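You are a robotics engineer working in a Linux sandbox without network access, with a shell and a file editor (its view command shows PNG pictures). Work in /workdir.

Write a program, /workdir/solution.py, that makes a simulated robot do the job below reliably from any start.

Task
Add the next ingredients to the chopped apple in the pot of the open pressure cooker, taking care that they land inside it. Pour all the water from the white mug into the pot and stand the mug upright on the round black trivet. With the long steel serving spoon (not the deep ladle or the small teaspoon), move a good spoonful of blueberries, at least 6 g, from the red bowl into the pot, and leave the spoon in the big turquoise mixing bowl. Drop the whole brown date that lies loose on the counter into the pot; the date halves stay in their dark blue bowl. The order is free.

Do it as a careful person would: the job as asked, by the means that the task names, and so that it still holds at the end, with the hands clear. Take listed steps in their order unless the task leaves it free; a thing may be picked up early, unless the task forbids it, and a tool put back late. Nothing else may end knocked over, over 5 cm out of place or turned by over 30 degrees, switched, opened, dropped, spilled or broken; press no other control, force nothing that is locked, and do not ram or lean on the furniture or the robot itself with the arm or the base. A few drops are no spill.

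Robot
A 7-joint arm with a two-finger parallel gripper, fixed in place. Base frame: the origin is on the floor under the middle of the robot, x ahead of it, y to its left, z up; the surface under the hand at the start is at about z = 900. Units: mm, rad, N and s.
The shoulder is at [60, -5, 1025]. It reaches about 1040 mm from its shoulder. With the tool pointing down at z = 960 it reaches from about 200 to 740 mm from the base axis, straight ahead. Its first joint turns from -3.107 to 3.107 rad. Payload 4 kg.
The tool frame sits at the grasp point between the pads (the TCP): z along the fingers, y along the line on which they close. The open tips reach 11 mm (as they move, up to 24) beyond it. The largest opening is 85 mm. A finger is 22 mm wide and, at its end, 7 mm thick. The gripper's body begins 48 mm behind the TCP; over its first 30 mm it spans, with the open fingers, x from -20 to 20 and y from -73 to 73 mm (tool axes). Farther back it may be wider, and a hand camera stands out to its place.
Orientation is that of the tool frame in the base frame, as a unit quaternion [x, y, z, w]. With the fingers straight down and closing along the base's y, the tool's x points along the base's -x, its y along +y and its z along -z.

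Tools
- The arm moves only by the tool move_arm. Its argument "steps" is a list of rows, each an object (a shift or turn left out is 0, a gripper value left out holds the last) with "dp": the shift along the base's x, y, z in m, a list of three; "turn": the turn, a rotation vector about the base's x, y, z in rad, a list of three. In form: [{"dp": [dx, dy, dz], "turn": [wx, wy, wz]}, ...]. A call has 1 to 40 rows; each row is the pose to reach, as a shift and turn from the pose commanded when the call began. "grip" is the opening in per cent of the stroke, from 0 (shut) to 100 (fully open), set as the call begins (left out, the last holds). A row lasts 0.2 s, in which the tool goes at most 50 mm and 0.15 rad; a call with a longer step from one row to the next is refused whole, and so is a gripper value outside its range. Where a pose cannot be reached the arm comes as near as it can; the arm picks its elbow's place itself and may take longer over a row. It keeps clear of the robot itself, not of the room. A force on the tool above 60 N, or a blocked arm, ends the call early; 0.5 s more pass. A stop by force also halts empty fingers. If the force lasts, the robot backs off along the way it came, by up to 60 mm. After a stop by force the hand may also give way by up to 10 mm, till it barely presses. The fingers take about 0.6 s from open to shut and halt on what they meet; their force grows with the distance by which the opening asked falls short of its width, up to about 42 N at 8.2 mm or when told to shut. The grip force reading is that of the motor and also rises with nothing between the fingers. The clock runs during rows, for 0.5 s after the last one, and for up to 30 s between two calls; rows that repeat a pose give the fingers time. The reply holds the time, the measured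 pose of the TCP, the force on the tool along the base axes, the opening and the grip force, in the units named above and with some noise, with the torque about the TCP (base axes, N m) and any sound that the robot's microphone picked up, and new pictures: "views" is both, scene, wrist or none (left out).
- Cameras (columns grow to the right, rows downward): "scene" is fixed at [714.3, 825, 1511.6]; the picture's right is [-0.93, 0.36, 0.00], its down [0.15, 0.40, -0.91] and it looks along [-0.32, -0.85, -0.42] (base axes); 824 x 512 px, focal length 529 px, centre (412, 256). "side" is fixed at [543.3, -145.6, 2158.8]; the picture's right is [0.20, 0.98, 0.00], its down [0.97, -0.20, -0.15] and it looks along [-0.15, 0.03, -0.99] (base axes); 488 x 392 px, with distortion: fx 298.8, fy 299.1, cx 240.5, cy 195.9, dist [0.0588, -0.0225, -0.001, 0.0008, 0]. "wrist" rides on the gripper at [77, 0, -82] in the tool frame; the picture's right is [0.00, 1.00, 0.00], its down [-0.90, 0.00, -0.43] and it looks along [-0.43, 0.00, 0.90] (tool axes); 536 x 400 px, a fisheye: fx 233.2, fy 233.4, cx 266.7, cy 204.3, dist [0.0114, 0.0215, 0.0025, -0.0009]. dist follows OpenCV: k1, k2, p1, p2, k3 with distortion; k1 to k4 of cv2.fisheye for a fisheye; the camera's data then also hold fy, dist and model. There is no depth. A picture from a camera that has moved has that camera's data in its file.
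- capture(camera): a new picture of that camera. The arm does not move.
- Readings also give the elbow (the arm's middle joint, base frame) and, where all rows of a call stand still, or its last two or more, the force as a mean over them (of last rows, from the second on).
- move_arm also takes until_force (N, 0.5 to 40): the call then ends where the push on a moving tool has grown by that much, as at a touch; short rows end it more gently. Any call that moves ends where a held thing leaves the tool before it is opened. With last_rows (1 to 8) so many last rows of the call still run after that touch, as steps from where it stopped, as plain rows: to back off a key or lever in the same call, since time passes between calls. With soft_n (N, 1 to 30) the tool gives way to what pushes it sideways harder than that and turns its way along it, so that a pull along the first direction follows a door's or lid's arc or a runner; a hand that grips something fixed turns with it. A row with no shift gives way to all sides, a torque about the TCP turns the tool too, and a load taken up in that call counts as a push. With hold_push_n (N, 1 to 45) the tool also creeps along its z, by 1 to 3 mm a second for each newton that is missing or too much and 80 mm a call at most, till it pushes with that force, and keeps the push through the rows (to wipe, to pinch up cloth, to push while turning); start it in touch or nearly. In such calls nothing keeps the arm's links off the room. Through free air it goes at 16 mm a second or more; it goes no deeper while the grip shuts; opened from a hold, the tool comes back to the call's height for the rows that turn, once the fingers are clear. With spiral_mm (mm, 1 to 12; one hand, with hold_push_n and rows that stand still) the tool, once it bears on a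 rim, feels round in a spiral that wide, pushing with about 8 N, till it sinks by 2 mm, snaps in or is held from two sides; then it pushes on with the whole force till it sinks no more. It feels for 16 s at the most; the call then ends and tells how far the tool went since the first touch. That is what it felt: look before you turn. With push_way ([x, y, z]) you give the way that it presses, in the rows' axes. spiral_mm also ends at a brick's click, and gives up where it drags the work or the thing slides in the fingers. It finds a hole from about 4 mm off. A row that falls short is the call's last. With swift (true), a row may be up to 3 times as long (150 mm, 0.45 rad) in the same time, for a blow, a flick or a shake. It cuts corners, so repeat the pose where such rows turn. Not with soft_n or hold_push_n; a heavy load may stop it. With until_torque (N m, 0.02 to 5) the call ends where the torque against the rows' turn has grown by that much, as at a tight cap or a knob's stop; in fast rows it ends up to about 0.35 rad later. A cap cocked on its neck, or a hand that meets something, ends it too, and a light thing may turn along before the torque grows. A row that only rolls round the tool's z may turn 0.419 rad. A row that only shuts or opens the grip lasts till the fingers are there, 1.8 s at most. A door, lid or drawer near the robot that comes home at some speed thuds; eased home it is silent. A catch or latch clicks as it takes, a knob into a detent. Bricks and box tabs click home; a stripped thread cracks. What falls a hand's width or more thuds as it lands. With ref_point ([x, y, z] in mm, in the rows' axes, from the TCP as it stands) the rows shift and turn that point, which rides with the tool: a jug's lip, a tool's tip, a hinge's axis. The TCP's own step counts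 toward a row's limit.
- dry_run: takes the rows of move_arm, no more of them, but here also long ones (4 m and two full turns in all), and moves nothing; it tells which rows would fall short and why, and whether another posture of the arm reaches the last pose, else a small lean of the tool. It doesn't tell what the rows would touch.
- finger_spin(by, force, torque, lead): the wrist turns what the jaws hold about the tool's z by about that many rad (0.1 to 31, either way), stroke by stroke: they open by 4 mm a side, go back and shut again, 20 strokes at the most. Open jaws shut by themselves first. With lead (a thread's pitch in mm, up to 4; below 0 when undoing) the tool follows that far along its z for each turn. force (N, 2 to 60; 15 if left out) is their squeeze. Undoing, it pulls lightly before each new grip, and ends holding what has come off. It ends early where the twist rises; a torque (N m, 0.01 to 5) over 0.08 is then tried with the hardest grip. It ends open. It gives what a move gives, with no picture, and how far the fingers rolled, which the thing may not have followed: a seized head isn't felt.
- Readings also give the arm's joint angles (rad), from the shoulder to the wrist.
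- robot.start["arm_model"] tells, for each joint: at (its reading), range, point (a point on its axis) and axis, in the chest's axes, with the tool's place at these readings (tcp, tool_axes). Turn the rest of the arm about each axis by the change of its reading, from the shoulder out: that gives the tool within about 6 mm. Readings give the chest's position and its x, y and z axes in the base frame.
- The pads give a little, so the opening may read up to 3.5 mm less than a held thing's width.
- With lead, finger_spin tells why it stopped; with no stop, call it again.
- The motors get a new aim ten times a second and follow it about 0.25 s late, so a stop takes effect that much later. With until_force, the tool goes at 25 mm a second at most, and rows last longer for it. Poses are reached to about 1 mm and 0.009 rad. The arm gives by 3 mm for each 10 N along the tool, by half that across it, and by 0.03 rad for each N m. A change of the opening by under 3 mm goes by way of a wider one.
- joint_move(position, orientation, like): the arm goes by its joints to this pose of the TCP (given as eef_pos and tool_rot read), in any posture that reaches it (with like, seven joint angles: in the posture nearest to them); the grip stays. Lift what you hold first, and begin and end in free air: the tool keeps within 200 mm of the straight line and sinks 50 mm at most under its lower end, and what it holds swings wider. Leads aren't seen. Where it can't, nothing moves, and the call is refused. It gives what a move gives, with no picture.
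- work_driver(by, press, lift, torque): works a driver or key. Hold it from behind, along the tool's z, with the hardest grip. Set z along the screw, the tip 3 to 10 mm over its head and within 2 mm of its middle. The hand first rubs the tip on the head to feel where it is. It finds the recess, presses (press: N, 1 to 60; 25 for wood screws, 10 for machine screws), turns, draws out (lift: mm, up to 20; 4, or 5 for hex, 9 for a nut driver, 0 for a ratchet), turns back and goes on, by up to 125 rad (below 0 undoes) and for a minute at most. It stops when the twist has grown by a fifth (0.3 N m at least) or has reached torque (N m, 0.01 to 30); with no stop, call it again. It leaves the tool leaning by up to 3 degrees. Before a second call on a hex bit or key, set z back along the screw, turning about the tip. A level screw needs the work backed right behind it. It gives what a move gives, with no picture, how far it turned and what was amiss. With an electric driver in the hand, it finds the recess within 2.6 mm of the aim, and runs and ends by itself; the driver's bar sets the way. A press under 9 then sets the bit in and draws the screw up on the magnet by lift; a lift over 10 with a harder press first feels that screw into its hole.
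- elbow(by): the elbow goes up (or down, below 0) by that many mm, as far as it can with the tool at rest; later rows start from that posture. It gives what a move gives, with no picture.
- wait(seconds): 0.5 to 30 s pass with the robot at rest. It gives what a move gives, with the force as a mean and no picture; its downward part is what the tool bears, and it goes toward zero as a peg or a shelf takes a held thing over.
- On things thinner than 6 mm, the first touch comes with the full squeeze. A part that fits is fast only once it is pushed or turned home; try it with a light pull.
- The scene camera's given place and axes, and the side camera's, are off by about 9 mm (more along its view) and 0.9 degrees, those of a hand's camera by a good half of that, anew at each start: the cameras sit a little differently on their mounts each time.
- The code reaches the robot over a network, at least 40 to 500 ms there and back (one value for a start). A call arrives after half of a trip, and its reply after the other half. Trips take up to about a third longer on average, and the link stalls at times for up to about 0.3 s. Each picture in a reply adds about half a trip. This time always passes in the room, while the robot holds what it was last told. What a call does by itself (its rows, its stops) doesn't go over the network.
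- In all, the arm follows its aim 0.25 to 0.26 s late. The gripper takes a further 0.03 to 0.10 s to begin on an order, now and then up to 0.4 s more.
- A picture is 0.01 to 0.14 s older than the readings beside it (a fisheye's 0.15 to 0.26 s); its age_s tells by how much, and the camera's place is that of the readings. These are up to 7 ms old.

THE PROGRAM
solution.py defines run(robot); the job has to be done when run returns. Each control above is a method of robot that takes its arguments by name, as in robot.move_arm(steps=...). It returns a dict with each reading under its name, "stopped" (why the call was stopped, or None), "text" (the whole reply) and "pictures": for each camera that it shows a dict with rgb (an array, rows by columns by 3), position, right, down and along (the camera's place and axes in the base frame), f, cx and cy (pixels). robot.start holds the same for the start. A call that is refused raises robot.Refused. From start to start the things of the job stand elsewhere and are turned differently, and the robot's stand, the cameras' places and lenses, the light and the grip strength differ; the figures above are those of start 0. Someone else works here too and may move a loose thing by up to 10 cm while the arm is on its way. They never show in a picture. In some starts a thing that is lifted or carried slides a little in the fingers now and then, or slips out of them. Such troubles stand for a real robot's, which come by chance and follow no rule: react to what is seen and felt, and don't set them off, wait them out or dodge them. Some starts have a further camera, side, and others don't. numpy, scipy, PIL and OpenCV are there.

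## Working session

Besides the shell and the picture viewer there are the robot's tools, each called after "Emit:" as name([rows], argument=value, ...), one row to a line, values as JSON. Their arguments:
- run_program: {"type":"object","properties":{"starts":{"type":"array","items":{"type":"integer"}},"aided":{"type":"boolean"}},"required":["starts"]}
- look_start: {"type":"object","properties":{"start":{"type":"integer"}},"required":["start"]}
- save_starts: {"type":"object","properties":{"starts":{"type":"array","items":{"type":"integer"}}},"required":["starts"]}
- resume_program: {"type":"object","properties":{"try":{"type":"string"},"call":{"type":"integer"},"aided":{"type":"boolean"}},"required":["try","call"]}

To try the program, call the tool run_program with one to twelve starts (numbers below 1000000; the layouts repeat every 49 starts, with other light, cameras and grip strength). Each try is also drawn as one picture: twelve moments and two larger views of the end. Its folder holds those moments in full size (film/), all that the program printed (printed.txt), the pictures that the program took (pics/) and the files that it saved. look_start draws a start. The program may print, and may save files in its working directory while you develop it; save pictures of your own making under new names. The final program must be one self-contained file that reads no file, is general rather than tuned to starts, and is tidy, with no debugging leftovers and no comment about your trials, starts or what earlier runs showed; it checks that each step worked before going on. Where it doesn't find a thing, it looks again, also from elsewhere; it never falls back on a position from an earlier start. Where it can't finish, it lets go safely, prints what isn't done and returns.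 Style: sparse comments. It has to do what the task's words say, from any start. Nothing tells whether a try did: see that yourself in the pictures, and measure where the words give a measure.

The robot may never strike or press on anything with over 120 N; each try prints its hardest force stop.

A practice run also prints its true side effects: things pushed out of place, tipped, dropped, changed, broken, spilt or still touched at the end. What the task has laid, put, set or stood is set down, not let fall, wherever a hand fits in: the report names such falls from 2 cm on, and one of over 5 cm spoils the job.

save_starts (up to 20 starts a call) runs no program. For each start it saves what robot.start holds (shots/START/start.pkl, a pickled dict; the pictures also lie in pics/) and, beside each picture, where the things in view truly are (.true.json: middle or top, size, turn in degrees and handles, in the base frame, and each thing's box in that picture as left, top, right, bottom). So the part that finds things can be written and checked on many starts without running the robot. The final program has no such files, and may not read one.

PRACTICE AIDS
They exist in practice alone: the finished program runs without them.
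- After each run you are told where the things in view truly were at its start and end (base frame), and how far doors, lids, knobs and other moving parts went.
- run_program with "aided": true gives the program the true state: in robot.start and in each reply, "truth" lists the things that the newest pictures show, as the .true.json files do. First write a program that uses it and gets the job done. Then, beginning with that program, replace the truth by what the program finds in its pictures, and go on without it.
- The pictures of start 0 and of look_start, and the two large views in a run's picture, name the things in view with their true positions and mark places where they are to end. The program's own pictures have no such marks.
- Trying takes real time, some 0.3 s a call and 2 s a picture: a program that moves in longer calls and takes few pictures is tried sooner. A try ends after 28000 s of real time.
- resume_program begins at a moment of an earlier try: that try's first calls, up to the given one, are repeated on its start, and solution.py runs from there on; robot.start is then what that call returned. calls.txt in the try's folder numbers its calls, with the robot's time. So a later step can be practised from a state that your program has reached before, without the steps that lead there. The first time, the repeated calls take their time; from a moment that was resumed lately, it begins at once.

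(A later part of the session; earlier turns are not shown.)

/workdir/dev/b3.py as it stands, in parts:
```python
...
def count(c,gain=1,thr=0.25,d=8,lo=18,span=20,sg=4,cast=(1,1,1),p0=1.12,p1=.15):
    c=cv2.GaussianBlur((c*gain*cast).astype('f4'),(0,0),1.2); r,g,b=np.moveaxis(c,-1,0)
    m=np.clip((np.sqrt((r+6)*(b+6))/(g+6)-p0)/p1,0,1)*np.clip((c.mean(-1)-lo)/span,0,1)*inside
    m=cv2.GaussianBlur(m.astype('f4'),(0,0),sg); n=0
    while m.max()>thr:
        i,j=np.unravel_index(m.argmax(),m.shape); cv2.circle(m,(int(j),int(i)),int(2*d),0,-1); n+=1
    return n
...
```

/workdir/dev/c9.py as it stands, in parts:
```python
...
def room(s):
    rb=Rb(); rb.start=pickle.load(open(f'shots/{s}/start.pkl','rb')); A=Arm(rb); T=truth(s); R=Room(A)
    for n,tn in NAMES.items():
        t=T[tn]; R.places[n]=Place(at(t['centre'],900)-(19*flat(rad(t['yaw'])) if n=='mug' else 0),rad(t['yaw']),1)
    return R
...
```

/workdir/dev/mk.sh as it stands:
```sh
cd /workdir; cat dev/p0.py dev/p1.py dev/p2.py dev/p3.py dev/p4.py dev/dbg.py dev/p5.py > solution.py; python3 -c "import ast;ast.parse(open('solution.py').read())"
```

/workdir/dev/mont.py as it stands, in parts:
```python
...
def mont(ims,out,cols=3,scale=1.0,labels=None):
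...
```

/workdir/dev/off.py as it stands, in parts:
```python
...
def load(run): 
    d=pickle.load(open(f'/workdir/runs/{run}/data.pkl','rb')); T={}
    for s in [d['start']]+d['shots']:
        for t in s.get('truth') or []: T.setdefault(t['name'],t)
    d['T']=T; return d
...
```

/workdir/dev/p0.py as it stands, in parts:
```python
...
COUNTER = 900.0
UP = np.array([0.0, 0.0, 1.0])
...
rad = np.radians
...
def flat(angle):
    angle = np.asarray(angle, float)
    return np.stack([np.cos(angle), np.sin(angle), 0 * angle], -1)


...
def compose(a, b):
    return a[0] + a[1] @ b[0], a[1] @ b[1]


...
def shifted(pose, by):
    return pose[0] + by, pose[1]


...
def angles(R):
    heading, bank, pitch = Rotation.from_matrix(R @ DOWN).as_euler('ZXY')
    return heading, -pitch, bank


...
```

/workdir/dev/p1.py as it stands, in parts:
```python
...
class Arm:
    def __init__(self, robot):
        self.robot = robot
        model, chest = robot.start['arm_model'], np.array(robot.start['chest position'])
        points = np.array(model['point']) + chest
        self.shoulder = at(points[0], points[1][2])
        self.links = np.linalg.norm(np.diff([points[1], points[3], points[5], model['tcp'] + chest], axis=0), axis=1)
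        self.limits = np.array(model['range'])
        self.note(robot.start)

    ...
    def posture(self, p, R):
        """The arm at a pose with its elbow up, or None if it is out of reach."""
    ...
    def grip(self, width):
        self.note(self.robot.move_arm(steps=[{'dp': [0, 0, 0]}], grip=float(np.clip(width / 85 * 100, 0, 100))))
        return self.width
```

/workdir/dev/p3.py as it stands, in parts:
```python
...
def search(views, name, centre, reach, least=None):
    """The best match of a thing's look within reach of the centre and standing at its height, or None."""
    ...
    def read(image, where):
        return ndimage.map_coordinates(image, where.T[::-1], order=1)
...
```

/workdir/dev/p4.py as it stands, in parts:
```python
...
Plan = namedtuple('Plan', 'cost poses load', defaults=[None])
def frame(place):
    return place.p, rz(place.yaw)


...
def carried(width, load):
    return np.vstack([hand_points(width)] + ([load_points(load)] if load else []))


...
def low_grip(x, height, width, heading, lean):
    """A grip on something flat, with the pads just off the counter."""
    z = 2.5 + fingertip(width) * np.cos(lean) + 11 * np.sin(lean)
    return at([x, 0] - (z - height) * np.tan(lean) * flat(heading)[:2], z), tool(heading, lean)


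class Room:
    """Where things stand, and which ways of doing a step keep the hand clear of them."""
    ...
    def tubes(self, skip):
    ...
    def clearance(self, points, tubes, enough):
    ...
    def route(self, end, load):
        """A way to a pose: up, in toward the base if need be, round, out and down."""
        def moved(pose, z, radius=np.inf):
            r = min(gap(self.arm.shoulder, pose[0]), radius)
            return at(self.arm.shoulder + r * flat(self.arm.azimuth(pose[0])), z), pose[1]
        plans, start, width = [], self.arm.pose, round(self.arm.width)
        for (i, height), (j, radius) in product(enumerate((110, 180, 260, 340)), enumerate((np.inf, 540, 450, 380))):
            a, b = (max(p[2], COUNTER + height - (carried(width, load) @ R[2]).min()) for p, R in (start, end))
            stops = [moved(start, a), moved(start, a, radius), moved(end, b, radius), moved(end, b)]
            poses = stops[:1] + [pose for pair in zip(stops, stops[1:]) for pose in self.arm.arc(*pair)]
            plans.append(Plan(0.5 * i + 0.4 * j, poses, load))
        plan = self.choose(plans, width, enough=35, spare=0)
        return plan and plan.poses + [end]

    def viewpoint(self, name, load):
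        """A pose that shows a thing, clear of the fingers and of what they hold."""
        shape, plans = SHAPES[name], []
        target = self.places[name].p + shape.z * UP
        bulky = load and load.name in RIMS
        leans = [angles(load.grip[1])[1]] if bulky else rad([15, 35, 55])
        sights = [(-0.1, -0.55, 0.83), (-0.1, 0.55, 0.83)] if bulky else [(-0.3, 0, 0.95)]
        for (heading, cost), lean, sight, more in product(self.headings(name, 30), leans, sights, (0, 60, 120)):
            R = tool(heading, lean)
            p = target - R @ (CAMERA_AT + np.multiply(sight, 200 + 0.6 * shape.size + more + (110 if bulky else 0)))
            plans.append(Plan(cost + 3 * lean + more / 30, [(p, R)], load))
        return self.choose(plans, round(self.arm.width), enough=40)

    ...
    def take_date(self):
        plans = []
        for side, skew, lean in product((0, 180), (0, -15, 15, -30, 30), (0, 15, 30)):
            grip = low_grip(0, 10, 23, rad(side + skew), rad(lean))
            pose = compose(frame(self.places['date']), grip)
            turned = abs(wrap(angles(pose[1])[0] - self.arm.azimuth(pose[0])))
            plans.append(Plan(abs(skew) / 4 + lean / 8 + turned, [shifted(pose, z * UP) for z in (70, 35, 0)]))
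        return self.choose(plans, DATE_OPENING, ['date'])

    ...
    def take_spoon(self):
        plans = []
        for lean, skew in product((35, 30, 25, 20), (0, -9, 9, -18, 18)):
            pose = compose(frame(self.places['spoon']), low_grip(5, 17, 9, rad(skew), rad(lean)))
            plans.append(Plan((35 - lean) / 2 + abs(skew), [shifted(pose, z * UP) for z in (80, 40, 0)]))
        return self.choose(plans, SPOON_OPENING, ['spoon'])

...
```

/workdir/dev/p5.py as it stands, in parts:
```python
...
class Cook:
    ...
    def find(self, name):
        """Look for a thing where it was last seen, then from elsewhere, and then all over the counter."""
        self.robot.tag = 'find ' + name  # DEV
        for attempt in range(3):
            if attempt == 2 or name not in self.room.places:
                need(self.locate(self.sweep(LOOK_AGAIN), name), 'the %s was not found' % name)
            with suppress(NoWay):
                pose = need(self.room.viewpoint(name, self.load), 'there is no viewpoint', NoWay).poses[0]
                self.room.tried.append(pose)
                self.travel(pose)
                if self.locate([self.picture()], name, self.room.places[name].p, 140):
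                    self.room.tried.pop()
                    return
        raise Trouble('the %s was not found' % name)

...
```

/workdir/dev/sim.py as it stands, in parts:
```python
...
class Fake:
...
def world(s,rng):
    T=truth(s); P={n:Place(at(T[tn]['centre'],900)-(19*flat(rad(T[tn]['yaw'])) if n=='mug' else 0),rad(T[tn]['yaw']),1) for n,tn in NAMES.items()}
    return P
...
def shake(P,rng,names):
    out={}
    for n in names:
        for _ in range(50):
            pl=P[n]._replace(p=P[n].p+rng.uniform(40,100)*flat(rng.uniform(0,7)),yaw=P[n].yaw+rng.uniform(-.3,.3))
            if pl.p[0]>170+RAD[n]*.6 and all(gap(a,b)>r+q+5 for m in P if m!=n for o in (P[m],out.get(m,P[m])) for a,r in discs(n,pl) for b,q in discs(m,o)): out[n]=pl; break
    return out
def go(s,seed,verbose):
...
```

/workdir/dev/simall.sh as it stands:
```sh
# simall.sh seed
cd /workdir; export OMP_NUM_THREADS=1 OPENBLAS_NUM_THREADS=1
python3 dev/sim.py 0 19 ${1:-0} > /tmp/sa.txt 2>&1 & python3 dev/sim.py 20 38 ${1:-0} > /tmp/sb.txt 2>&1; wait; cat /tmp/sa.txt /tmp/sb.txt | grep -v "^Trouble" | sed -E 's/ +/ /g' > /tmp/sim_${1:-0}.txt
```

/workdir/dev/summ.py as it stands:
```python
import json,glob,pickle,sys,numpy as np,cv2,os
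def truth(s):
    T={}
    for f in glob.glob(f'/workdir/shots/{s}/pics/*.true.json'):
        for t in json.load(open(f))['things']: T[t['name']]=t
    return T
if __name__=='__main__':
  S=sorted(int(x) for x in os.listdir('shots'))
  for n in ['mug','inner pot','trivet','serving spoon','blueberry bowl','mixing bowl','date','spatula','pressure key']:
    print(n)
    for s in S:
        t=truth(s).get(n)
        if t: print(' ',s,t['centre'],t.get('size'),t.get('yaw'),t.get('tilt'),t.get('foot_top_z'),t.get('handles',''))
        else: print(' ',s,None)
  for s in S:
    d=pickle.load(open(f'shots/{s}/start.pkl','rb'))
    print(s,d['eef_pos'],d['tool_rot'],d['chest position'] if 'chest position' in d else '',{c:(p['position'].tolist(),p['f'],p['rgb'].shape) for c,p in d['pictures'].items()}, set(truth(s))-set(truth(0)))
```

```bash
cd /workdir; cp dev/old/p1_hops.py dev/p1.py; cp dev/old/p5_hops.py dev/p5.py; for s in 16 26; do python3 dev/sim.py $s $s 0 v | grep -A22 "take mug" | tail -24| cut -c1-140 | sed -E 's/ +/ /g'; done
```

```text
move take mug p[ 396. -482. 971.] [34. 55. 0.] q[-1.4 1. -0. 1. -0.9 1.6 2.1]
move take mug p[ 396. -482. 1011.] [34. 55. 0.] q[-1.4 0.9 -0. 0.9 -0.9 1.7 2. ]
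move near pot p[ 396. -482. 1081.] [34. 55. 0.] q[-1.4 0.9 -0. 0.8 -0.9 1.8 1.9]
jump near pot p[ 344. -407. 1081.] [34. 55. 0.] q[-1.4 0.7 0. 1.2 -0.8 1.7 2.1]
jump near pot p[ 382. -315. 1105.] [21. 55. 0.] q[-1.4 0.3 0. 1.7 -1. 1.4 2. ]
jump near pot p[ 435. -249. 1129.] [ 8. 55. 0.] q[-1.2 0.1 0. 2. -1.1 1.1 1.8]
jump near pot p[ 474. -175. 1154.] [-5. 55. 0.] q[-0.8 -0.2 0. 2.1 -1. 0.6 1.3]
jump near pot p[ 489. -135. 1166.] [-12. 55. 0.] q[-0.4 -0.2 0. 2.1 -0.5 0.4 0.6]
jump near pot p[ 500. -95. 1178.] [-18. 55. 0.] q[-0.1 -0.3 0. 2.1 0.5 0.4 -0.6]
jump near pot p[ 507. -53. 1190.] [-25. 55. 0.] q[ 0.2 -0.2 0. 2. 0.9 0.7 -1.2]
jump near pot p[ 510. -11. 1202.] [-31. 55. 0.] q[ 0.5 -0.1 0. 1.9 1. 1. -1.4]
jump near pot p[ 629. 39. 1214.] [-38. 55. 0.] q[ 0.5 0.3 0. 1.4 1. 1.1 -1.4]
jump near pot p[ 669. 42. 1214.] [-38. 55. 0.] q[ 0.4 0.3 0. 1.3 0.9 1.1 -1.4]
move near pot p[ 669. 42. 1214.] [-38. 55. 0.] q[ 0.4 0.3 0. 1.3 0.9 1.1 -1.4]
move pour p[ 788. -45. 1223.] [-39. 46. 15.] q[ 0. 0.5 -0.1 0.9 0.6 1. -1. ]
move pour p[ 784. -71. 1212.] [-108. -47. 59.] q[-0.9 0.7 -0.9 1.2 -0.6 0.7 -0.7]
move pour p[ 784. -75. 1214.] [-118. -58. 58.] q[-0.9 0.8 -0.9 1.2 -0.7 0.7 -0.7]
move pour p[ 780. -102. 1267.] [-149. -99. 37.] q[-1.1 1. -1.3 1.3 -1. 0.6 -0.5]
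move pour p[ 669. 42. 1214.] [-38. 55. 0.] q[ 0.5 0.3 0. 1.3 0.9 1.1 -1.4]
jump near trivet p[ 578. -3. 1202.] [-29. 55. -0.] q[ 0.4 0. 0. 1.8 0.9 0.9 -1.3]
jump near trivet p[ 554. -40. 1190.] [-19. 55. -0.] q[ 0.2 -0.1 0. 1.9 0.8 0.6 -1. ]
jump near trivet p[ 528. -74. 1178.] [-10. 55. -0.] q[-0.1 -0.2 0. 2. 0.1 0.3 -0.1]
jump near trivet p[ 500. -104. 1166.] [-1. 55. -0.] q[-0.5 -0.2 0. 2.1 -0.8 0.5 1.1]
jump near trivet p[ 470. -130. 1154.] [ 8. 55. 0.] q[-0.8 -0.2 0. 2.1 -1.1 0.9 1.5]
move take mug p[ 389. -550. 971.] [19. 55. 0.] q[-1.4 1. -0. 1. -0.9 1.5 2. ]
move take mug p[ 389. -550. 1011.] [19. 55. 0.] q[-1.4 0.9 -0. 0.9 -0.9 1.6 1.9]
move near pot p[ 389. -549. 1081.] [19. 55. 0.] q[-1.4 0.9 -0. 0.8 -0.9 1.7 1.8]
jump near pot p[ 340. -468. 1081.] [19. 55. 0.] q[-1.5 0.6 0. 1.3 -0.9 1.6 2. ]
jump near pot p[ 326. -363. 1093.] [13. 55. 0.] q[-1.5 0.4 0. 1.7 -0.9 1.4 2.1]
jump near pot p[ 416. -275. 1129.] [-3. 55. 0.] q[-1.2 -0. 0. 2. -1.1 1. 1.8]
jump near pot p[ 461. -204. 1154.] [-14. 55. 0.] q[-0.7 -0.2 0. 2.1 -0.9 0.5 1.2]
jump near pot p[ 479. -165. 1166.] [-20. 55. 0.] q[-0.4 -0.3 0. 2.1 -0.2 0.3 0.2]
jump near pot p[ 492. -125. 1178.] [-25. 55. 0.] q[-0.1 -0.2 0. 2.1 0.7 0.5 -0.8]
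jump near pot p[ 502. -84. 1190.] [-31. 55. 0.] q[ 0.2 -0.2 0. 2. 0.9 0.8 -1.2]
jump near pot p[ 594. -1. 1214.] [-42. 55. 0.] q[ 0.5 0.2 0. 1.5 1. 1.2 -1.5]
jump near pot p[ 679. -1. 1214.] [-42. 55. 0.] q[ 0.4 0.4 0. 1.3 0.9 1.1 -1.4]
move near pot p[ 679. -1. 1214.] [-42. 55. 0.] q[ 0.4 0.4 0. 1.3 0.9 1.1 -1.4]
move pour p[ 792. -96. 1223.] [-43. 46. 15.] q[-0. 0.6 -0.1 0.9 0.6 1. -1. ]
move pour p[ 786. -121. 1212.] [-112. -47. 59.] q[-0.9 0.7 -0.9 1.1 -0.6 0.7 -0.7]
move pour p[ 785. -125. 1214.] [-122. -58. 58.] q[-1. 0.8 -0.9 1.2 -0.6 0.7 -0.7]
move pour p[ 780. -152. 1267.] [-153. -99. 37.] q[-1.1 1. -1.3 1.2 -1. 0.6 -0.6]
move pour p[ 679. -1. 1214.] [-42. 55. 0.] q[ 0.4 0.4 0. 1.3 0.9 1.1 -1.4]
jump near trivet p[ 576. -43. 1202.] [-33. 55. 0.] q[ 0.3 0. 0. 1.8 0.9 0.9 -1.3]
jump near trivet p[ 549. -82. 1190.] [-24. 55. -0.] q[ 0.1 -0.1 0. 1.9 0.8 0.6 -1. ]
jump near trivet p[ 520. -117. 1178.] [-15. 55. -0.] q[-0.2 -0.2 0. 2. 0.1 0.3 -0.1]
jump near trivet p[ 488. -147. 1166.] [-7. 55. -0.] q[-0.6 -0.2 0. 2.1 -0.8 0.5 1.1]
jump near trivet p[ 455. -173. 1154.] [ 2. 55. -0.] q[-0.9 -0.2 0. 2.1 -1.1 0.9 1.5]
jump near trivet p[ 384. -211. 1129.] [20. 55. 0.] q[-1.3 0.1 0. 2. -1. 1.4 2. ]
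```

```bash
cd /workdir; cat > /tmp/t.py <<'E'
import sys; sys.argv=['x']
exec(open('/workdir/dev/sim.py').read().split("if __name__=='__main__':\n    for s in range(int")[0])
oc=Room.choose
def ch(self,plans,width,skip=(),enough=15.0,spare=0.08,then=None):
    if spare==0 and self.arm.robot.tag=='near trivet':
        for pl in plans[::4]:
            b=oc(self,[pl],width,skip,enough,spare); body=carried(width,pl.load)
            print(pl.cost,b and round(b.cost,1),[round(self.clearance(p+body@R.T,self.tubes(()),99)) for p,R in pl.poses],[round(self.arm.posture(*x).bend,2) for x in pl.poses],[round(self.arm.posture(*x).q[1],2) for x in pl.poses])
    return oc(self,plans,width,skip,enough,spare,then)
Room.choose=ch
go(6,0,0); go(0,0,0)
E
python3 /tmp/t.py | sed 's/np.float64//g; s/[()]//g; s/, /,/g'
```

```text
0.0 16.3 [16,16,23,65,99,99,99,99,99,99] [0.47,0.47,0.43,0.47,0.57,0.74,0.94,1.17,1.38,1.38] [0.2,0.2,0.15,0.16,0.21,0.27,0.34,0.4,0.45,0.45]
0.5 22.7 [16,16,28,76,99,99,99,99,99,99] [0.47,0.47,0.46,0.52,0.64,0.8,1.0,1.22,1.45,1.45] [0.2,0.2,0.15,0.15,0.19,0.24,0.3,0.35,0.39,0.39]
1.0 None [33,33,50,90,99,99,99,99,99,99] [0.52,0.52,0.54,0.61,0.72,0.87,1.04,1.24,1.46,1.46] [0.2,0.2,0.14,0.14,0.17,0.22,0.28,0.33,0.36,0.36]
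1.5 None [99,99,99,99,99,99,99,99,99,99] [0.78,0.78,0.78,0.81,0.87,0.95,1.05,1.16,1.31,1.31] [0.2,0.2,0.15,0.14,0.18,0.23,0.29,0.35,0.38,0.38]
 6 All done t280 n107 elbow 1220 pour        link  66 take mug    hand  0 near trivet      q2 -0.4 q3 0.9 q5 1.6 q6  0.5 q7 2.4 q1 2.2 w0 r*2
0.0 16.5 [16,16,23,53,80,99,99,99,99,99,99,99] [0.47,0.47,0.39,0.38,0.43,0.55,0.73,0.93,1.15,1.35,1.54,1.54] [0.04,0.04,-0.06,-0.1,-0.07,0.01,0.1,0.2,0.29,0.36,0.41,0.41]
0.5 27.3 [16,16,28,58,89,99,99,99,99,99,99,99] [0.47,0.47,0.42,0.43,0.49,0.62,0.79,0.99,1.2,1.42,1.63,1.63] [0.04,0.04,-0.07,-0.11,-0.08,-0.02,0.07,0.16,0.24,0.3,0.35,0.35]
1.0 None [33,33,45,72,99,99,99,99,99,99,99,99] [0.52,0.52,0.5,0.52,0.59,0.71,0.86,1.04,1.23,1.44,1.66,1.66] [0.03,0.03,-0.07,-0.12,-0.1,-0.04,0.05,0.13,0.21,0.27,0.32,0.32]
1.5 None [99,99,99,99,99,99,99,99,99,99,99,99] [0.76,0.76,0.75,0.77,0.8,0.85,0.94,1.05,1.18,1.33,1.51,1.51] [0.03,0.03,-0.07,-0.11,-0.1,-0.03,0.05,0.14,0.22,0.28,0.33,0.33]
 0 All done t277 n106 elbow 1204 pour        link  83 pour        hand  7 near trivet      q2 -0.4 q3 0.8 q5 1.7 q6  0.4 q7 2.5 q1 1.5 w0 r*2
```

```bash
cd /workdir; python3 - <<'E'
def sub(f,a,b):
    s=open(f).read(); assert s.count(a)==1,(f,a,s.count(a)); open(f,'w').write(s.replace(a,b))
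sub('dev/p4.py','''        plans, start, width = [], self.arm.pose, round(self.arm.width)
        for (i, height), (j, radius) in product(enumerate((110, 180, 260, 340)), enumerate((np.inf, 540, 450, 380))):
            a, b = (max(p[2], COUNTER + height - (carried(width, load) @ R[2]).min()) for p, R in (start, end))
''','''        plans, start, width = [], self.arm.pose, round(self.arm.width)
        levels = [{max(p[2], COUNTER + height - (carried(width, load) @ R[2]).min()) for height in (110, 180, 240, 290, 340)}
                  for p, R in (start, end)]
        for a, b, (i, radius) in product(*levels, enumerate((np.inf, 540, 450, 380))):
''')
sub('dev/p4.py','plans.append(Plan(0.5 * i + 0.4 * j, poses, load))','plans.append(Plan((a + b - start[0][2] - end[0][2]) / 300 + 0.4 * i, poses, load))')
sub('dev/p4.py','enough=35, spare=0','enough=45, spare=0')
E
cat > dev/anom.py <<'E'
import sys,re
for seed in sys.argv[1:]:
    n=0
    for l in open(f'/tmp/sim_{seed}.txt'):
        g=lambda k:float(re.search(k+r' (-?[\d.]+)',l)[1])
        n+=1
        try: bad='All done' not in l or g('elbow')<1140 or g('link')<30 or g('hand')<12 or g('q2')<-0.7 or g('q3')>1.9 or g('q5')>2.1 or 'TROUBLE' in l or 'NOLIKE' in l or 'SHORT' in l
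        except Exception: bad=True
        if bad: print(seed,':',l.strip()[:230])
    print('seed',seed,n,'layouts')
E
time sh dev/simall.sh 0; sh dev/simall.sh 1;  sh dev/simall.sh 2; python3 dev/anom.py 0 1 2
```

```text
0 : 29 All done t292 n113 elbow 1114 pour link 99 hand 16 near pot q2 -0.4 q3 1.9 q5 1.8 q6 0.4 q7 2.5 q1 1.5 w0 r*2 e*1
seed 0 39 layouts
1 : 0 All done t353 n143 elbow 1204 pour link 29 take mug hand 16 near pot q2 -0.4 q3 1.1 q5 1.7 q6 0.4 q7 2.5 q1 1.9 w0 r*2
1 : 2 All done t392 n157 elbow 1167 pour link 99 hand 16 near pot q2 -1.1 q3 1.6 q5 1.2 q6 0.4 q7 2.4 q1 1.7 w0 r*5
1 : 3 All done t393 n164 elbow 1232 pour link 99 pour hand 16 near pot q2 -0.4 q3 0.8 q5 1.3 q6 0.6 q7 2.5 q1 2.2 w0 r*2 TROUBLE there is no room at the spoon (find spoon)*5
1 : 5 All done t426 n169 elbow 1187 pour link 99 hand 16 near pot q2 -1.1 q3 1.5 q5 1.2 q6 0.5 q7 3.0 q1 2.0 w0 r*7
1 : 9 All done t455 n186 elbow 1228 find trivet link 99 hand 17 near pot q2 -1.1 q3 0.8 q5 1.3 q6 0.4 q7 2.6 q1 2.2 w0 r*9 TROUBLE there is no room at the date (find date)*5
1 : 14 Not done t306 n138 elbow 1211 pour link 77 take mug hand 17 near pot q2 -0.4 q3 1.2 q5 1.0 q6 0.5 q7 2.6 q1 2.0 w0 r*2 TROUBLE there is no free way (near spoon)*10
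1 : 16 All done t445 n173 elbow 1133 pour link 99 hand 16 near pot q2 -0.7 q3 1.8 q5 1.3 q6 0.4 q7 2.8 q1 2.2 w0 r*11
1 : 17 All done t415 n172 elbow 1276 take mug link 99 hand 16 near pot q2 -0.4 q3 1.1 q5 1.2 q6 0.6 q7 2.5 q1 2.2 w0 r*2 TROUBLE there is no room at the spoon (find spoon)*5
1 : 19 All done t399 n160 elbow 1227 pour link 99 hand 5 near trivet q2 -1.1 q3 1.1 q5 1.5 q6 0.5 q7 2.7 q1 2.0 w0 r*6
1 : 20 All done t409 n160 elbow 1186 pour link 77 take mug hand 17 near pot q2 -1.1 q3 1.6 q5 1.1 q6 0.4 q7 2.9 q1 2.1 w0 r*10
1 : 22 All done t368 n149 elbow 1224 pour link 98 pour hand 17 near pot q2 -0.9 q3 0.9 q5 1.2 q6 -0.0 q7 2.5 q1 2.2 w0 r*5
1 : 23 All done t375 n151 elbow 1229 find trivet link 99 hand 16 near pot q2 -1.1 q3 0.9 q5 1.4 q6 0.5 q7 2.5 q1 1.9 w0 r*5
1 : 25 All done t408 n162 elbow 1245 pour link 55 near mug hand 16 near pot q2 -1.0 q3 0.7 q5 1.2 q6 0.6 q7 2.9 q1 2.2 w0 r*5
1 : 26 All done t385 n154 elbow 1229 find trivet link 99 hand 17 near pot q2 -1.1 q3 1.0 q5 1.1 q6 0.5 q7 2.5 q1 2.2 w0 r*5
1 : 27 All done t422 n168 elbow 1203 near mug link 42 near mug hand 9 near date q2 -1.0 q3 0.8 q5 1.3 q6 0.6 q7 2.9 q1 2.2 w0 r*5
1 : 31 All done t398 n156 elbow 1166 pour link 74 take spoon hand 17 near pot q2 -1.1 q3 1.7 q5 1.2 q6 0.4 q7 2.8 q1 2.2 w0 r*5
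1 : 32 All done t418 n164 elbow 1104 near trivet link 91 take spoon hand 11 near trivet q2 -1.4 q3 1.6 q5 1.2 q6 0.4 q7 2.6 q1 2.2 w0 r*7
1 : 33 All done t380 n155 elbow 1230 pour link 99 hand 16 near pot q2 -1.0 q3 0.9 q5 1.2 q6 0.6 q7 2.5 q1 2.1 w0 r*5
1 : 35 All done t392 n158 elbow 1125 near trivet link 82 near trivet hand 0 near trivet q2 -1.3 q3 1.0 q5 1.6 q6 0.5 q7 2.6 q1 2.2 w0 r*8
1 : 37 All done t419 n173 elbow 1219 pour link 99 hand 17 near pot q2 -0.4 q3 1.0 q5 1.2 q6 0.6 q7 3.0 q1 2.2 w0 r*2 TROUBLE there is no room at the spoon (find spoon)*5
1 : 38 All done t388 n155 elbow 1117 pour link 99 hand 16 near pot q2 -0.4 q3 1.9 q5 1.8 q6 0.4 q7 2.8 q1 2.2 w0 r*2 e*2
seed 1 39 layouts
2 : 0 All done t367 n147 elbow 1204 pour link 57 take mug hand 16 near pot q2 -1.1 q3 0.6 q5 1.7 q6 0.5 q7 2.5 q1 1.9 w0 r*5
2 : 1 All done t416 n165 elbow 1147 near trivet link 93 near trivet hand 0 near trivet q2 -1.3 q3 1.4 q5 1.2 q6 0.5 q7 3.0 q1 2.2 w0 r*8
2 : 4 All done t404 n165 elbow 1019 near trivet link -11 near trivet hand 16 near date q2 -1.4 q3 3.0 q5 1.3 q6 0.3 q7 2.5 q1 2.0 w0 r*14 e*2
2 : 7 All done t396 n159 elbow 1229 find trivet link 99 hand 17 near pot q2 -1.1 q3 1.0 q5 1.2 q6 0.5 q7 2.5 q1 2.2 w0 r*5
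2 : 8 All done t364 n147 elbow 1176 pour link 99 hand 11 near red bowl q2 -0.4 q3 1.6 q5 1.2 q6 0.4 q7 2.5 q1 1.9 w0 r*2
2 : 10 All done t390 n158 elbow 1098 find trivet link 90 pour hand 16 near pot q2 -1.4 q3 2.1 q5 1.2 q6 0.5 q7 2.4 q1 1.7 w0 r*6 e*1
2 : 11 Not done t293 n135 elbow 1279 pour link 99 hand 17 near pot q2 -0.7 q3 0.6 q5 1.4 q6 0.4 q7 2.5 q1 1.8 w0 r*5 TROUBLE there is no room at the spoon (find spoon)*10
2 : 13 All done t367 n149 elbow 1178 near trivet link 89 near trivet hand 0 near trivet q2 -1.2 q3 0.9 q5 1.2 q6 0.3 q7 2.5 q1 1.9 w0 r*8
2 : 14 All done t400 n159 elbow 1154 near trivet link 59 near trivet hand 14 near trivet q2 -1.3 q3 1.0 q5 1.2 q6 0.5 q7 2.6 q1 2.0 w0 r*8
2 : 15 All done t364 n146 elbow 1119 pour link 99 hand 16 near pot q2 -0.4 q3 1.9 q5 1.8 q6 0.4 q7 2.5 q1 1.9 w0 r*2 e*2
2 : 20 All done t397 n157 elbow 1196 find trivet link 99 hand 16 near pot q2 -1.2 q3 1.0 q5 1.9 q6 0.6 q7 2.8 q1 2.2 w0 r*5
2 : 24 All done t388 n155 elbow 1207 near trivet link 98 near trivet hand 17 near pot q2 -1.1 q3 0.8 q5 1.2 q6 0.4 q7 2.6 q1 2.1 w0 r*7
2 : 25 All done t400 n159 elbow 1103 near trivet link 55 near mug hand 17 near pot q2 -1.4 q3 0.7 q5 1.2 q6 0.7 q7 2.9 q1 2.2 w0 r*8
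2 : 26 All done t406 n166 elbow 1196 find trivet link 99 hand 16 near pot q2 -1.2 q3 1.3 q5 1.2 q6 0.5 q7 2.5 q1 2.2 w0 r*5 dry near pot*1
2 : 27 All done t421 n167 elbow 1196 find trivet link 42 near mug hand 14 near pot q2 -1.2 q3 1.3 q5 1.7 q6 0.5 q7 3.0 q1 2.2 w0 r*5
2 : 30 All done t396 n157 elbow 1156 pour link 99 hand 24 near red bowl q2 -1.0 q3 1.3 q5 1.1 q6 0.6 q7 2.4 q1 2.0 w0 r*5
2 : 32 All done t427 n169 elbow 1192 pour link 97 near trivet hand 17 near pot q2 -1.1 q3 1.6 q5 1.3 q6 0.4 q7 2.7 q1 2.2 w0 r*10
2 : 35 All done t402 n163 elbow 1244 pour link 99 hand 16 near pot q2 -1.0 q3 1.2 q5 1.6 q6 0.5 q7 2.7 q1 2.2 w0 r*5
2 : 36 All done t415 n166 elbow 1154 pour link 70 near mug hand 17 near pot q2 -1.1 q3 1.6 q5 1.2 q6 0.5 q7 2.9 q1 1.9 w5 r*7
2 : 37 All done t424 n168 elbow 1185 find trivet link 79 near trivet hand 16 near pot q2 -1.2 q3 1.2 q5 1.2 q6 0.6 q7 3.0 q1 2.2 w0 r*12
seed 2 39 layouts
real	2m2.587s
user	3m41.514s
sys	0m0.344s
```

```bash
cd /workdir; python3 - <<'E'
def sub(f,a,b):
    s=open(f).read(); assert s.count(a)==1,(f,a,s.count(a)); open(f,'w').write(s.replace(a,b))
sub('dev/p1.py','''        self.limits = np.array(model['range'])
''','''        self.limits = np.array(model['range'], float)
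        self.limits[1, 0] = -0.65  # leaning back any farther, the elbow would swing out to the side
''')
sub('dev/p4.py','''    def viewpoint(self, name, load):''','''    def viewpoint(self, name, load, level):''')
sub('dev/p4.py','''        leans = [angles(load.grip[1])[1]] if bulky else rad([15, 35, 55])''','''        leans = [angles(load.grip[1])[1]] if level else rad([15, 35, 55])''')
sub('dev/p5.py','self.room.viewpoint(name, self.load)','self.room.viewpoint(name, self.load, self.filled)')
E
cat > /tmp/t.py <<'E'
import sys; A=sys.argv[1:]; sys.argv=['x']
exec(open('/workdir/dev/sim.py').read().split("if __name__=='__main__':\n    for s in range(int")[0])
import matplotlib; matplotlib.use('Agg')
E
cat > dev/lay.py <<'E'
# lay.py seed:layout ... : plan view of shaken layouts
import sys; A=sys.argv[1:]; sys.argv=['x']
exec(open('/workdir/dev/sim.py').read().split("if __name__=='__main__':\n    for s in range(int")[0])
ims=[]
for a in A:
    seed,s=map(int,a.split(':')); rng=np.random.default_rng(seed*100+s); P=world(s,rng); P.update(shake(P,rng,['date','spoon','mug','trivet','red bowl','mixing bowl']) if seed else {})
    rb=Fake(pickle.load(open(f'/workdir/shots/{s}/start.pkl','rb'))); R=Room(Arm(rb)); R.places=P; im=np.full((520,600,3),255,'u1')
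    px=lambda x,y:(int(200-y*.45),int(470-x*.45))
    for x,y,i,o,t in R.tubes(()): cv2.circle(im,px(x,y),int(o*.45),(0,0,0),1)
    cv2.circle(im,px(*(P['spoon'].p+95*flat(P['spoon'].yaw))[:2]),8,(0,0,255),-1); ims.append(im)
mont(ims,'/workdir/v/lay.png',3,1,A)
E
python3 dev/lay.py 1:14 2:11 1:3 1:17 1:37 1:9
```

```text
(no output)
```

View /workdir/v/lay.png

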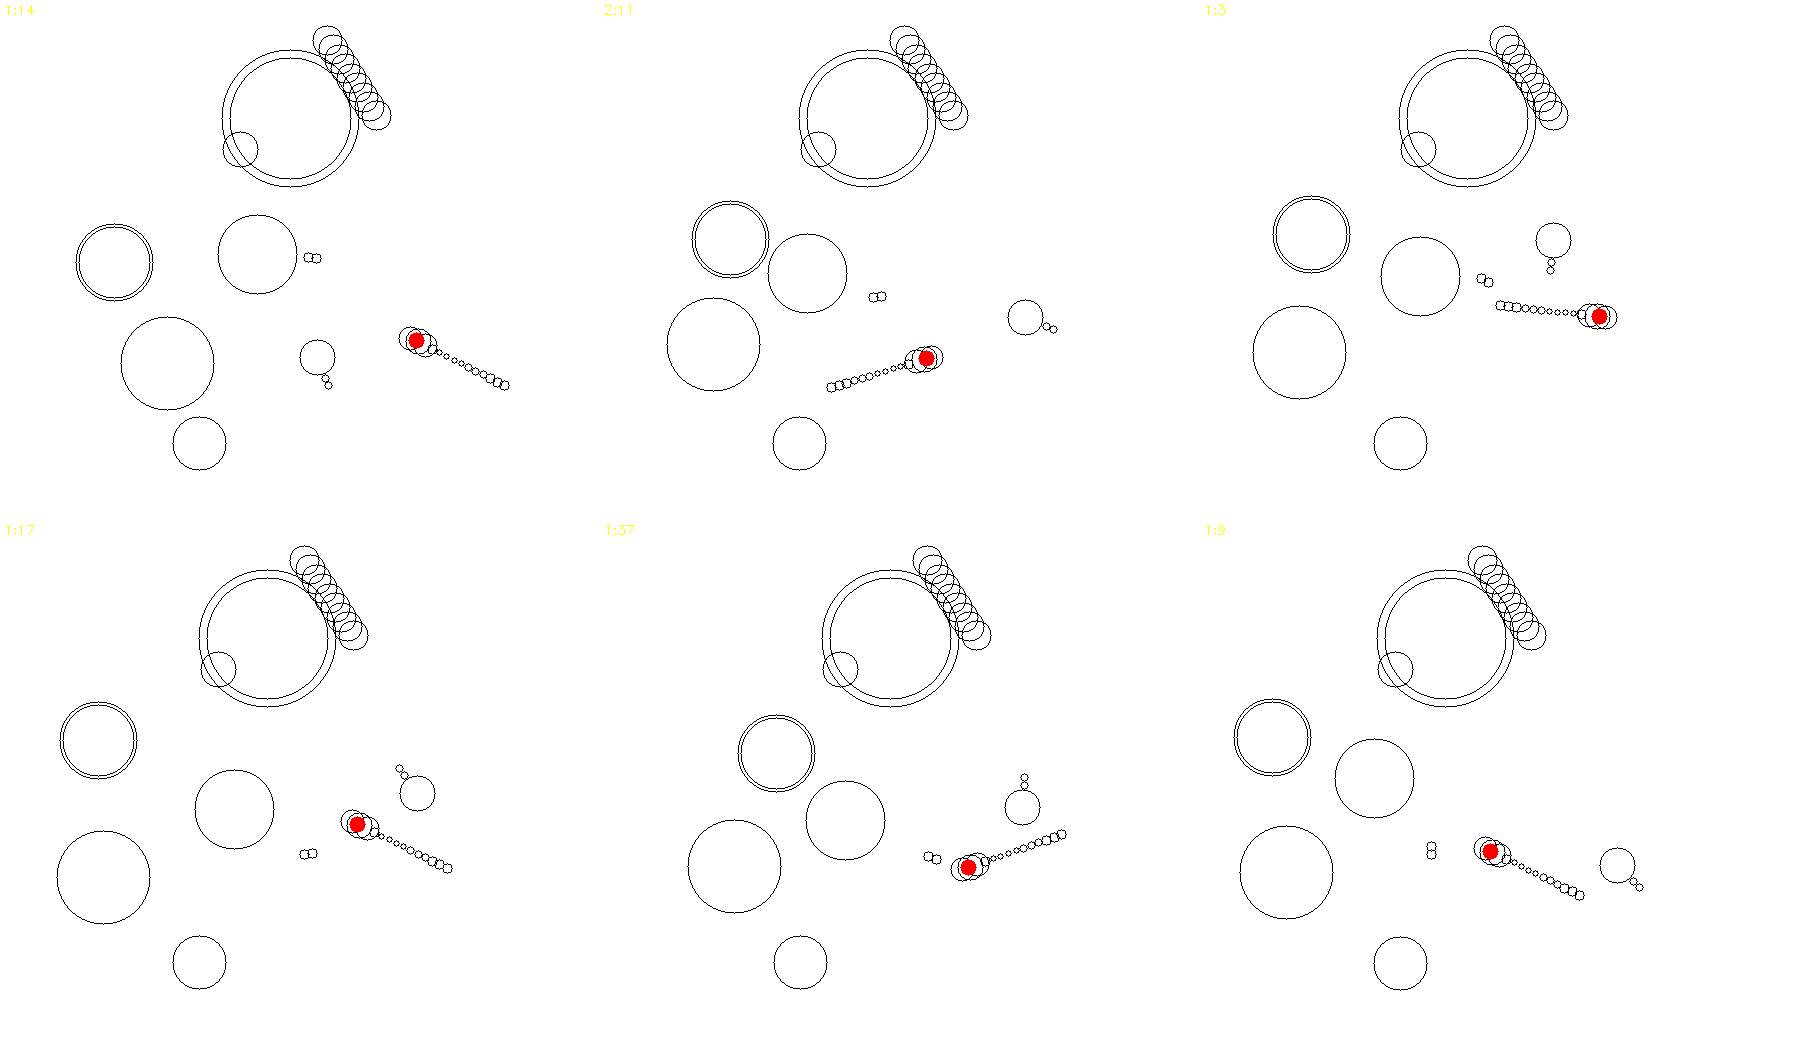

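```bash
cd /workdir; cat > /tmp/t.py <<'E'
import sys; sys.argv=['x']
exec(open('/workdir/dev/sim.py').read().split("if __name__=='__main__':\n    for s in range(int")[0])
seed,s=1,14
rng=np.random.default_rng(seed*100+s); P=world(s,rng); P.update(shake(P,rng,['date','spoon','mug','trivet','red bowl','mixing bowl']))
rb=Fake(pickle.load(open(f'/workdir/shots/{s}/start.pkl','rb'))); R=Room(Arm(rb)); R.places=P
pl=R.take_spoon(); print(pl.cost,pl.poses[0][0],np.degrees(angles(pl.poses[0][1])))
for z in (-80,0,15,30): print(R.arm.posture(*shifted(pl.poses[0],z*UP)))
E
python3 /tmp/t.py | cut -c1-150
```

```text
21.952401133456707 [ 243.55 -564.07 1009.28] [53.99 20.    0.  ]
Posture(q=array([-1.39,  0.98,  0.  ,  0.72, -0.25,  1.69,  2.33]), margin=np.float64(0.3562426582517959), bend=np.float64(1.632220101668359), elbow=a
Posture(q=array([-1.39,  0.98,  0.  ,  0.46, -0.27,  1.93,  2.26]), margin=np.float64(0.10912664777572156), bend=np.float64(1.8634448513105972), elbow
Posture(q=array([-1.39,  0.99,  0.  ,  0.38, -0.28,  1.99,  2.24]), margin=np.float64(0.04738151007204228), bend=np.float64(1.9191298990020365), elbow
None
```

```bash
cd /workdir; python3 - <<'E'
def sub(f,a,b):
    s=open(f).read(); assert s.count(a)==1,(f,a,s.count(a)); open(f,'w').write(s.replace(a,b))
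sub('dev/p4.py','''        levels = [{max(p[2], COUNTER + height - (carried(width, load) @ R[2]).min()) for height in (110, 180, 240, 290, 340)}
                  for p, R in (start, end)]
        for a, b, (i, radius) in product(*levels, enumerate((np.inf, 540, 450, 380))):
''','''        levels = []
        for p, R in (start, end):
            lowest = p[2] + (carried(width, load) @ R[2]).min() - COUNTER
            lifts = {max(height - lowest, 0) for height in (70, 110, 180, 240, 290, 340)}
            levels.append([(p[2] + lift, lift / 300 + max(110 - lowest - lift, 0) / 3) for lift in lifts])
        for (a, up), (b, down), (i, radius) in product(*levels, enumerate((np.inf, 540, 450, 380))):
''')
sub('dev/p4.py','Plan((a + b - start[0][2] - end[0][2]) / 300 + 0.4 * i, poses, load)','Plan(up + down + 0.4 * i, poses, load)')
sub('dev/p4.py','''        plans = []
        for lean, skew in product((35, 30, 25, 20), (0, -9, 9, -18, 18)):
            pose = compose(frame(self.places['spoon']), low_grip(5, 17, 9, rad(skew), rad(lean)))
            plans.append(Plan((35 - lean) / 2 + abs(skew), [shifted(pose, z * UP) for z in (80, 40, 0)]))
''','''        plans = []
        for (lean, cost), skew in product(((35, 0), (30, 2), (25, 5), (20, 8), (14, 25), (8, 40)), (0, -9, 9, -18, 18)):
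            pose = compose(frame(self.places['spoon']), low_grip(5, 17, 9, rad(skew), rad(lean)))
            plans.append(Plan(cost + abs(skew), [shifted(pose, z * UP) for z in (80, 40, 0)]))
''')
E
time sh dev/simall.sh 0; sh dev/simall.sh 1;  sh dev/simall.sh 2; python3 dev/anom.py 0 1 2
```

```text
Still running in the background as job /tmp/bash_jobs.1000/515bd2be6151 (pid 5635).
real	2m16.269s
user	4m6.849s
sys	0m0.395s
```

```bash
cat /tmp/bash_jobs.1000/515bd2be6151/stdout
```

```text
0 : 29 All done t292 n113 elbow 1114 pour link 99 hand 16 near pot q2 -0.4 q3 1.9 q5 1.8 q6 0.4 q7 2.5 q1 1.5 w0 r*2 e*1
seed 0 39 layouts
1 : 0 All done t375 n150 elbow 1204 pour link 29 take mug hand 16 near pot q2 -0.4 q3 1.1 q5 1.7 q6 0.4 q7 2.5 q1 1.6 w0 r*3
1 : 3 All done t409 n169 elbow 1232 pour link 99 pour hand 16 near pot q2 -0.5 q3 0.8 q5 1.3 q6 0.6 q7 2.5 q1 1.6 w0 r*3 TROUBLE there is no room at the spoon (find spoon)*5
1 : 9 All done t450 n184 elbow 1279 pour link 99 hand 17 near pot q2 -0.5 q3 0.8 q5 1.3 q6 0.4 q7 2.6 q1 1.7 w0 r*6 TROUBLE there is no room at the date (find date)*5
1 : 16 All done t455 n175 elbow 1133 pour link 99 hand 16 near pot q2 -0.7 q3 1.8 q5 1.3 q6 0.4 q7 2.8 q1 1.7 w0 r*11
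1 : 17 All done t438 n179 elbow 1276 take mug link 99 hand 16 near pot q2 -0.4 q3 1.1 q5 1.2 q6 0.6 q7 2.5 q1 1.6 w0 r*4 TROUBLE there is no room at the spoon (find spoon)*5
1 : 27 All done t405 n162 elbow 1203 near mug link 42 near mug hand 9 near date q2 -0.4 q3 0.8 q5 1.2 q6 0.6 q7 2.9 q1 1.6 w0 r*3
1 : 37 All done t440 n180 elbow 1219 pour link 99 hand 17 near pot q2 -0.5 q3 1.0 q5 1.2 q6 0.6 q7 3.0 q1 1.7 w0 r*4 TROUBLE there is no room at the spoon (find spoon)*5
1 : 38 All done t400 n159 elbow 1117 pour link 99 hand 16 near pot q2 -0.4 q3 1.9 q5 1.8 q6 0.4 q7 2.8 q1 1.6 w0 r*3 e*2
seed 1 39 layouts
2 : 4 All done t387 n153 elbow 1123 pour link 99 hand 16 near date q2 -0.4 q3 1.8 q5 1.3 q6 0.3 q7 2.5 q1 1.5 w0 r*2
2 : 8 All done t386 n154 elbow 1176 pour link 99 hand 11 near red bowl q2 -0.4 q3 1.6 q5 1.2 q6 0.4 q7 2.5 q1 1.8 w0 r*4
2 : 15 All done t386 n153 elbow 1119 pour link 99 hand 16 near pot q2 -0.4 q3 1.9 q5 1.8 q6 0.4 q7 2.5 q1 1.7 w0 r*4 e*2
seed 2 39 layouts
```

```bash
cd /workdir; sh dev/mk.sh
```

```text
(no output)
```

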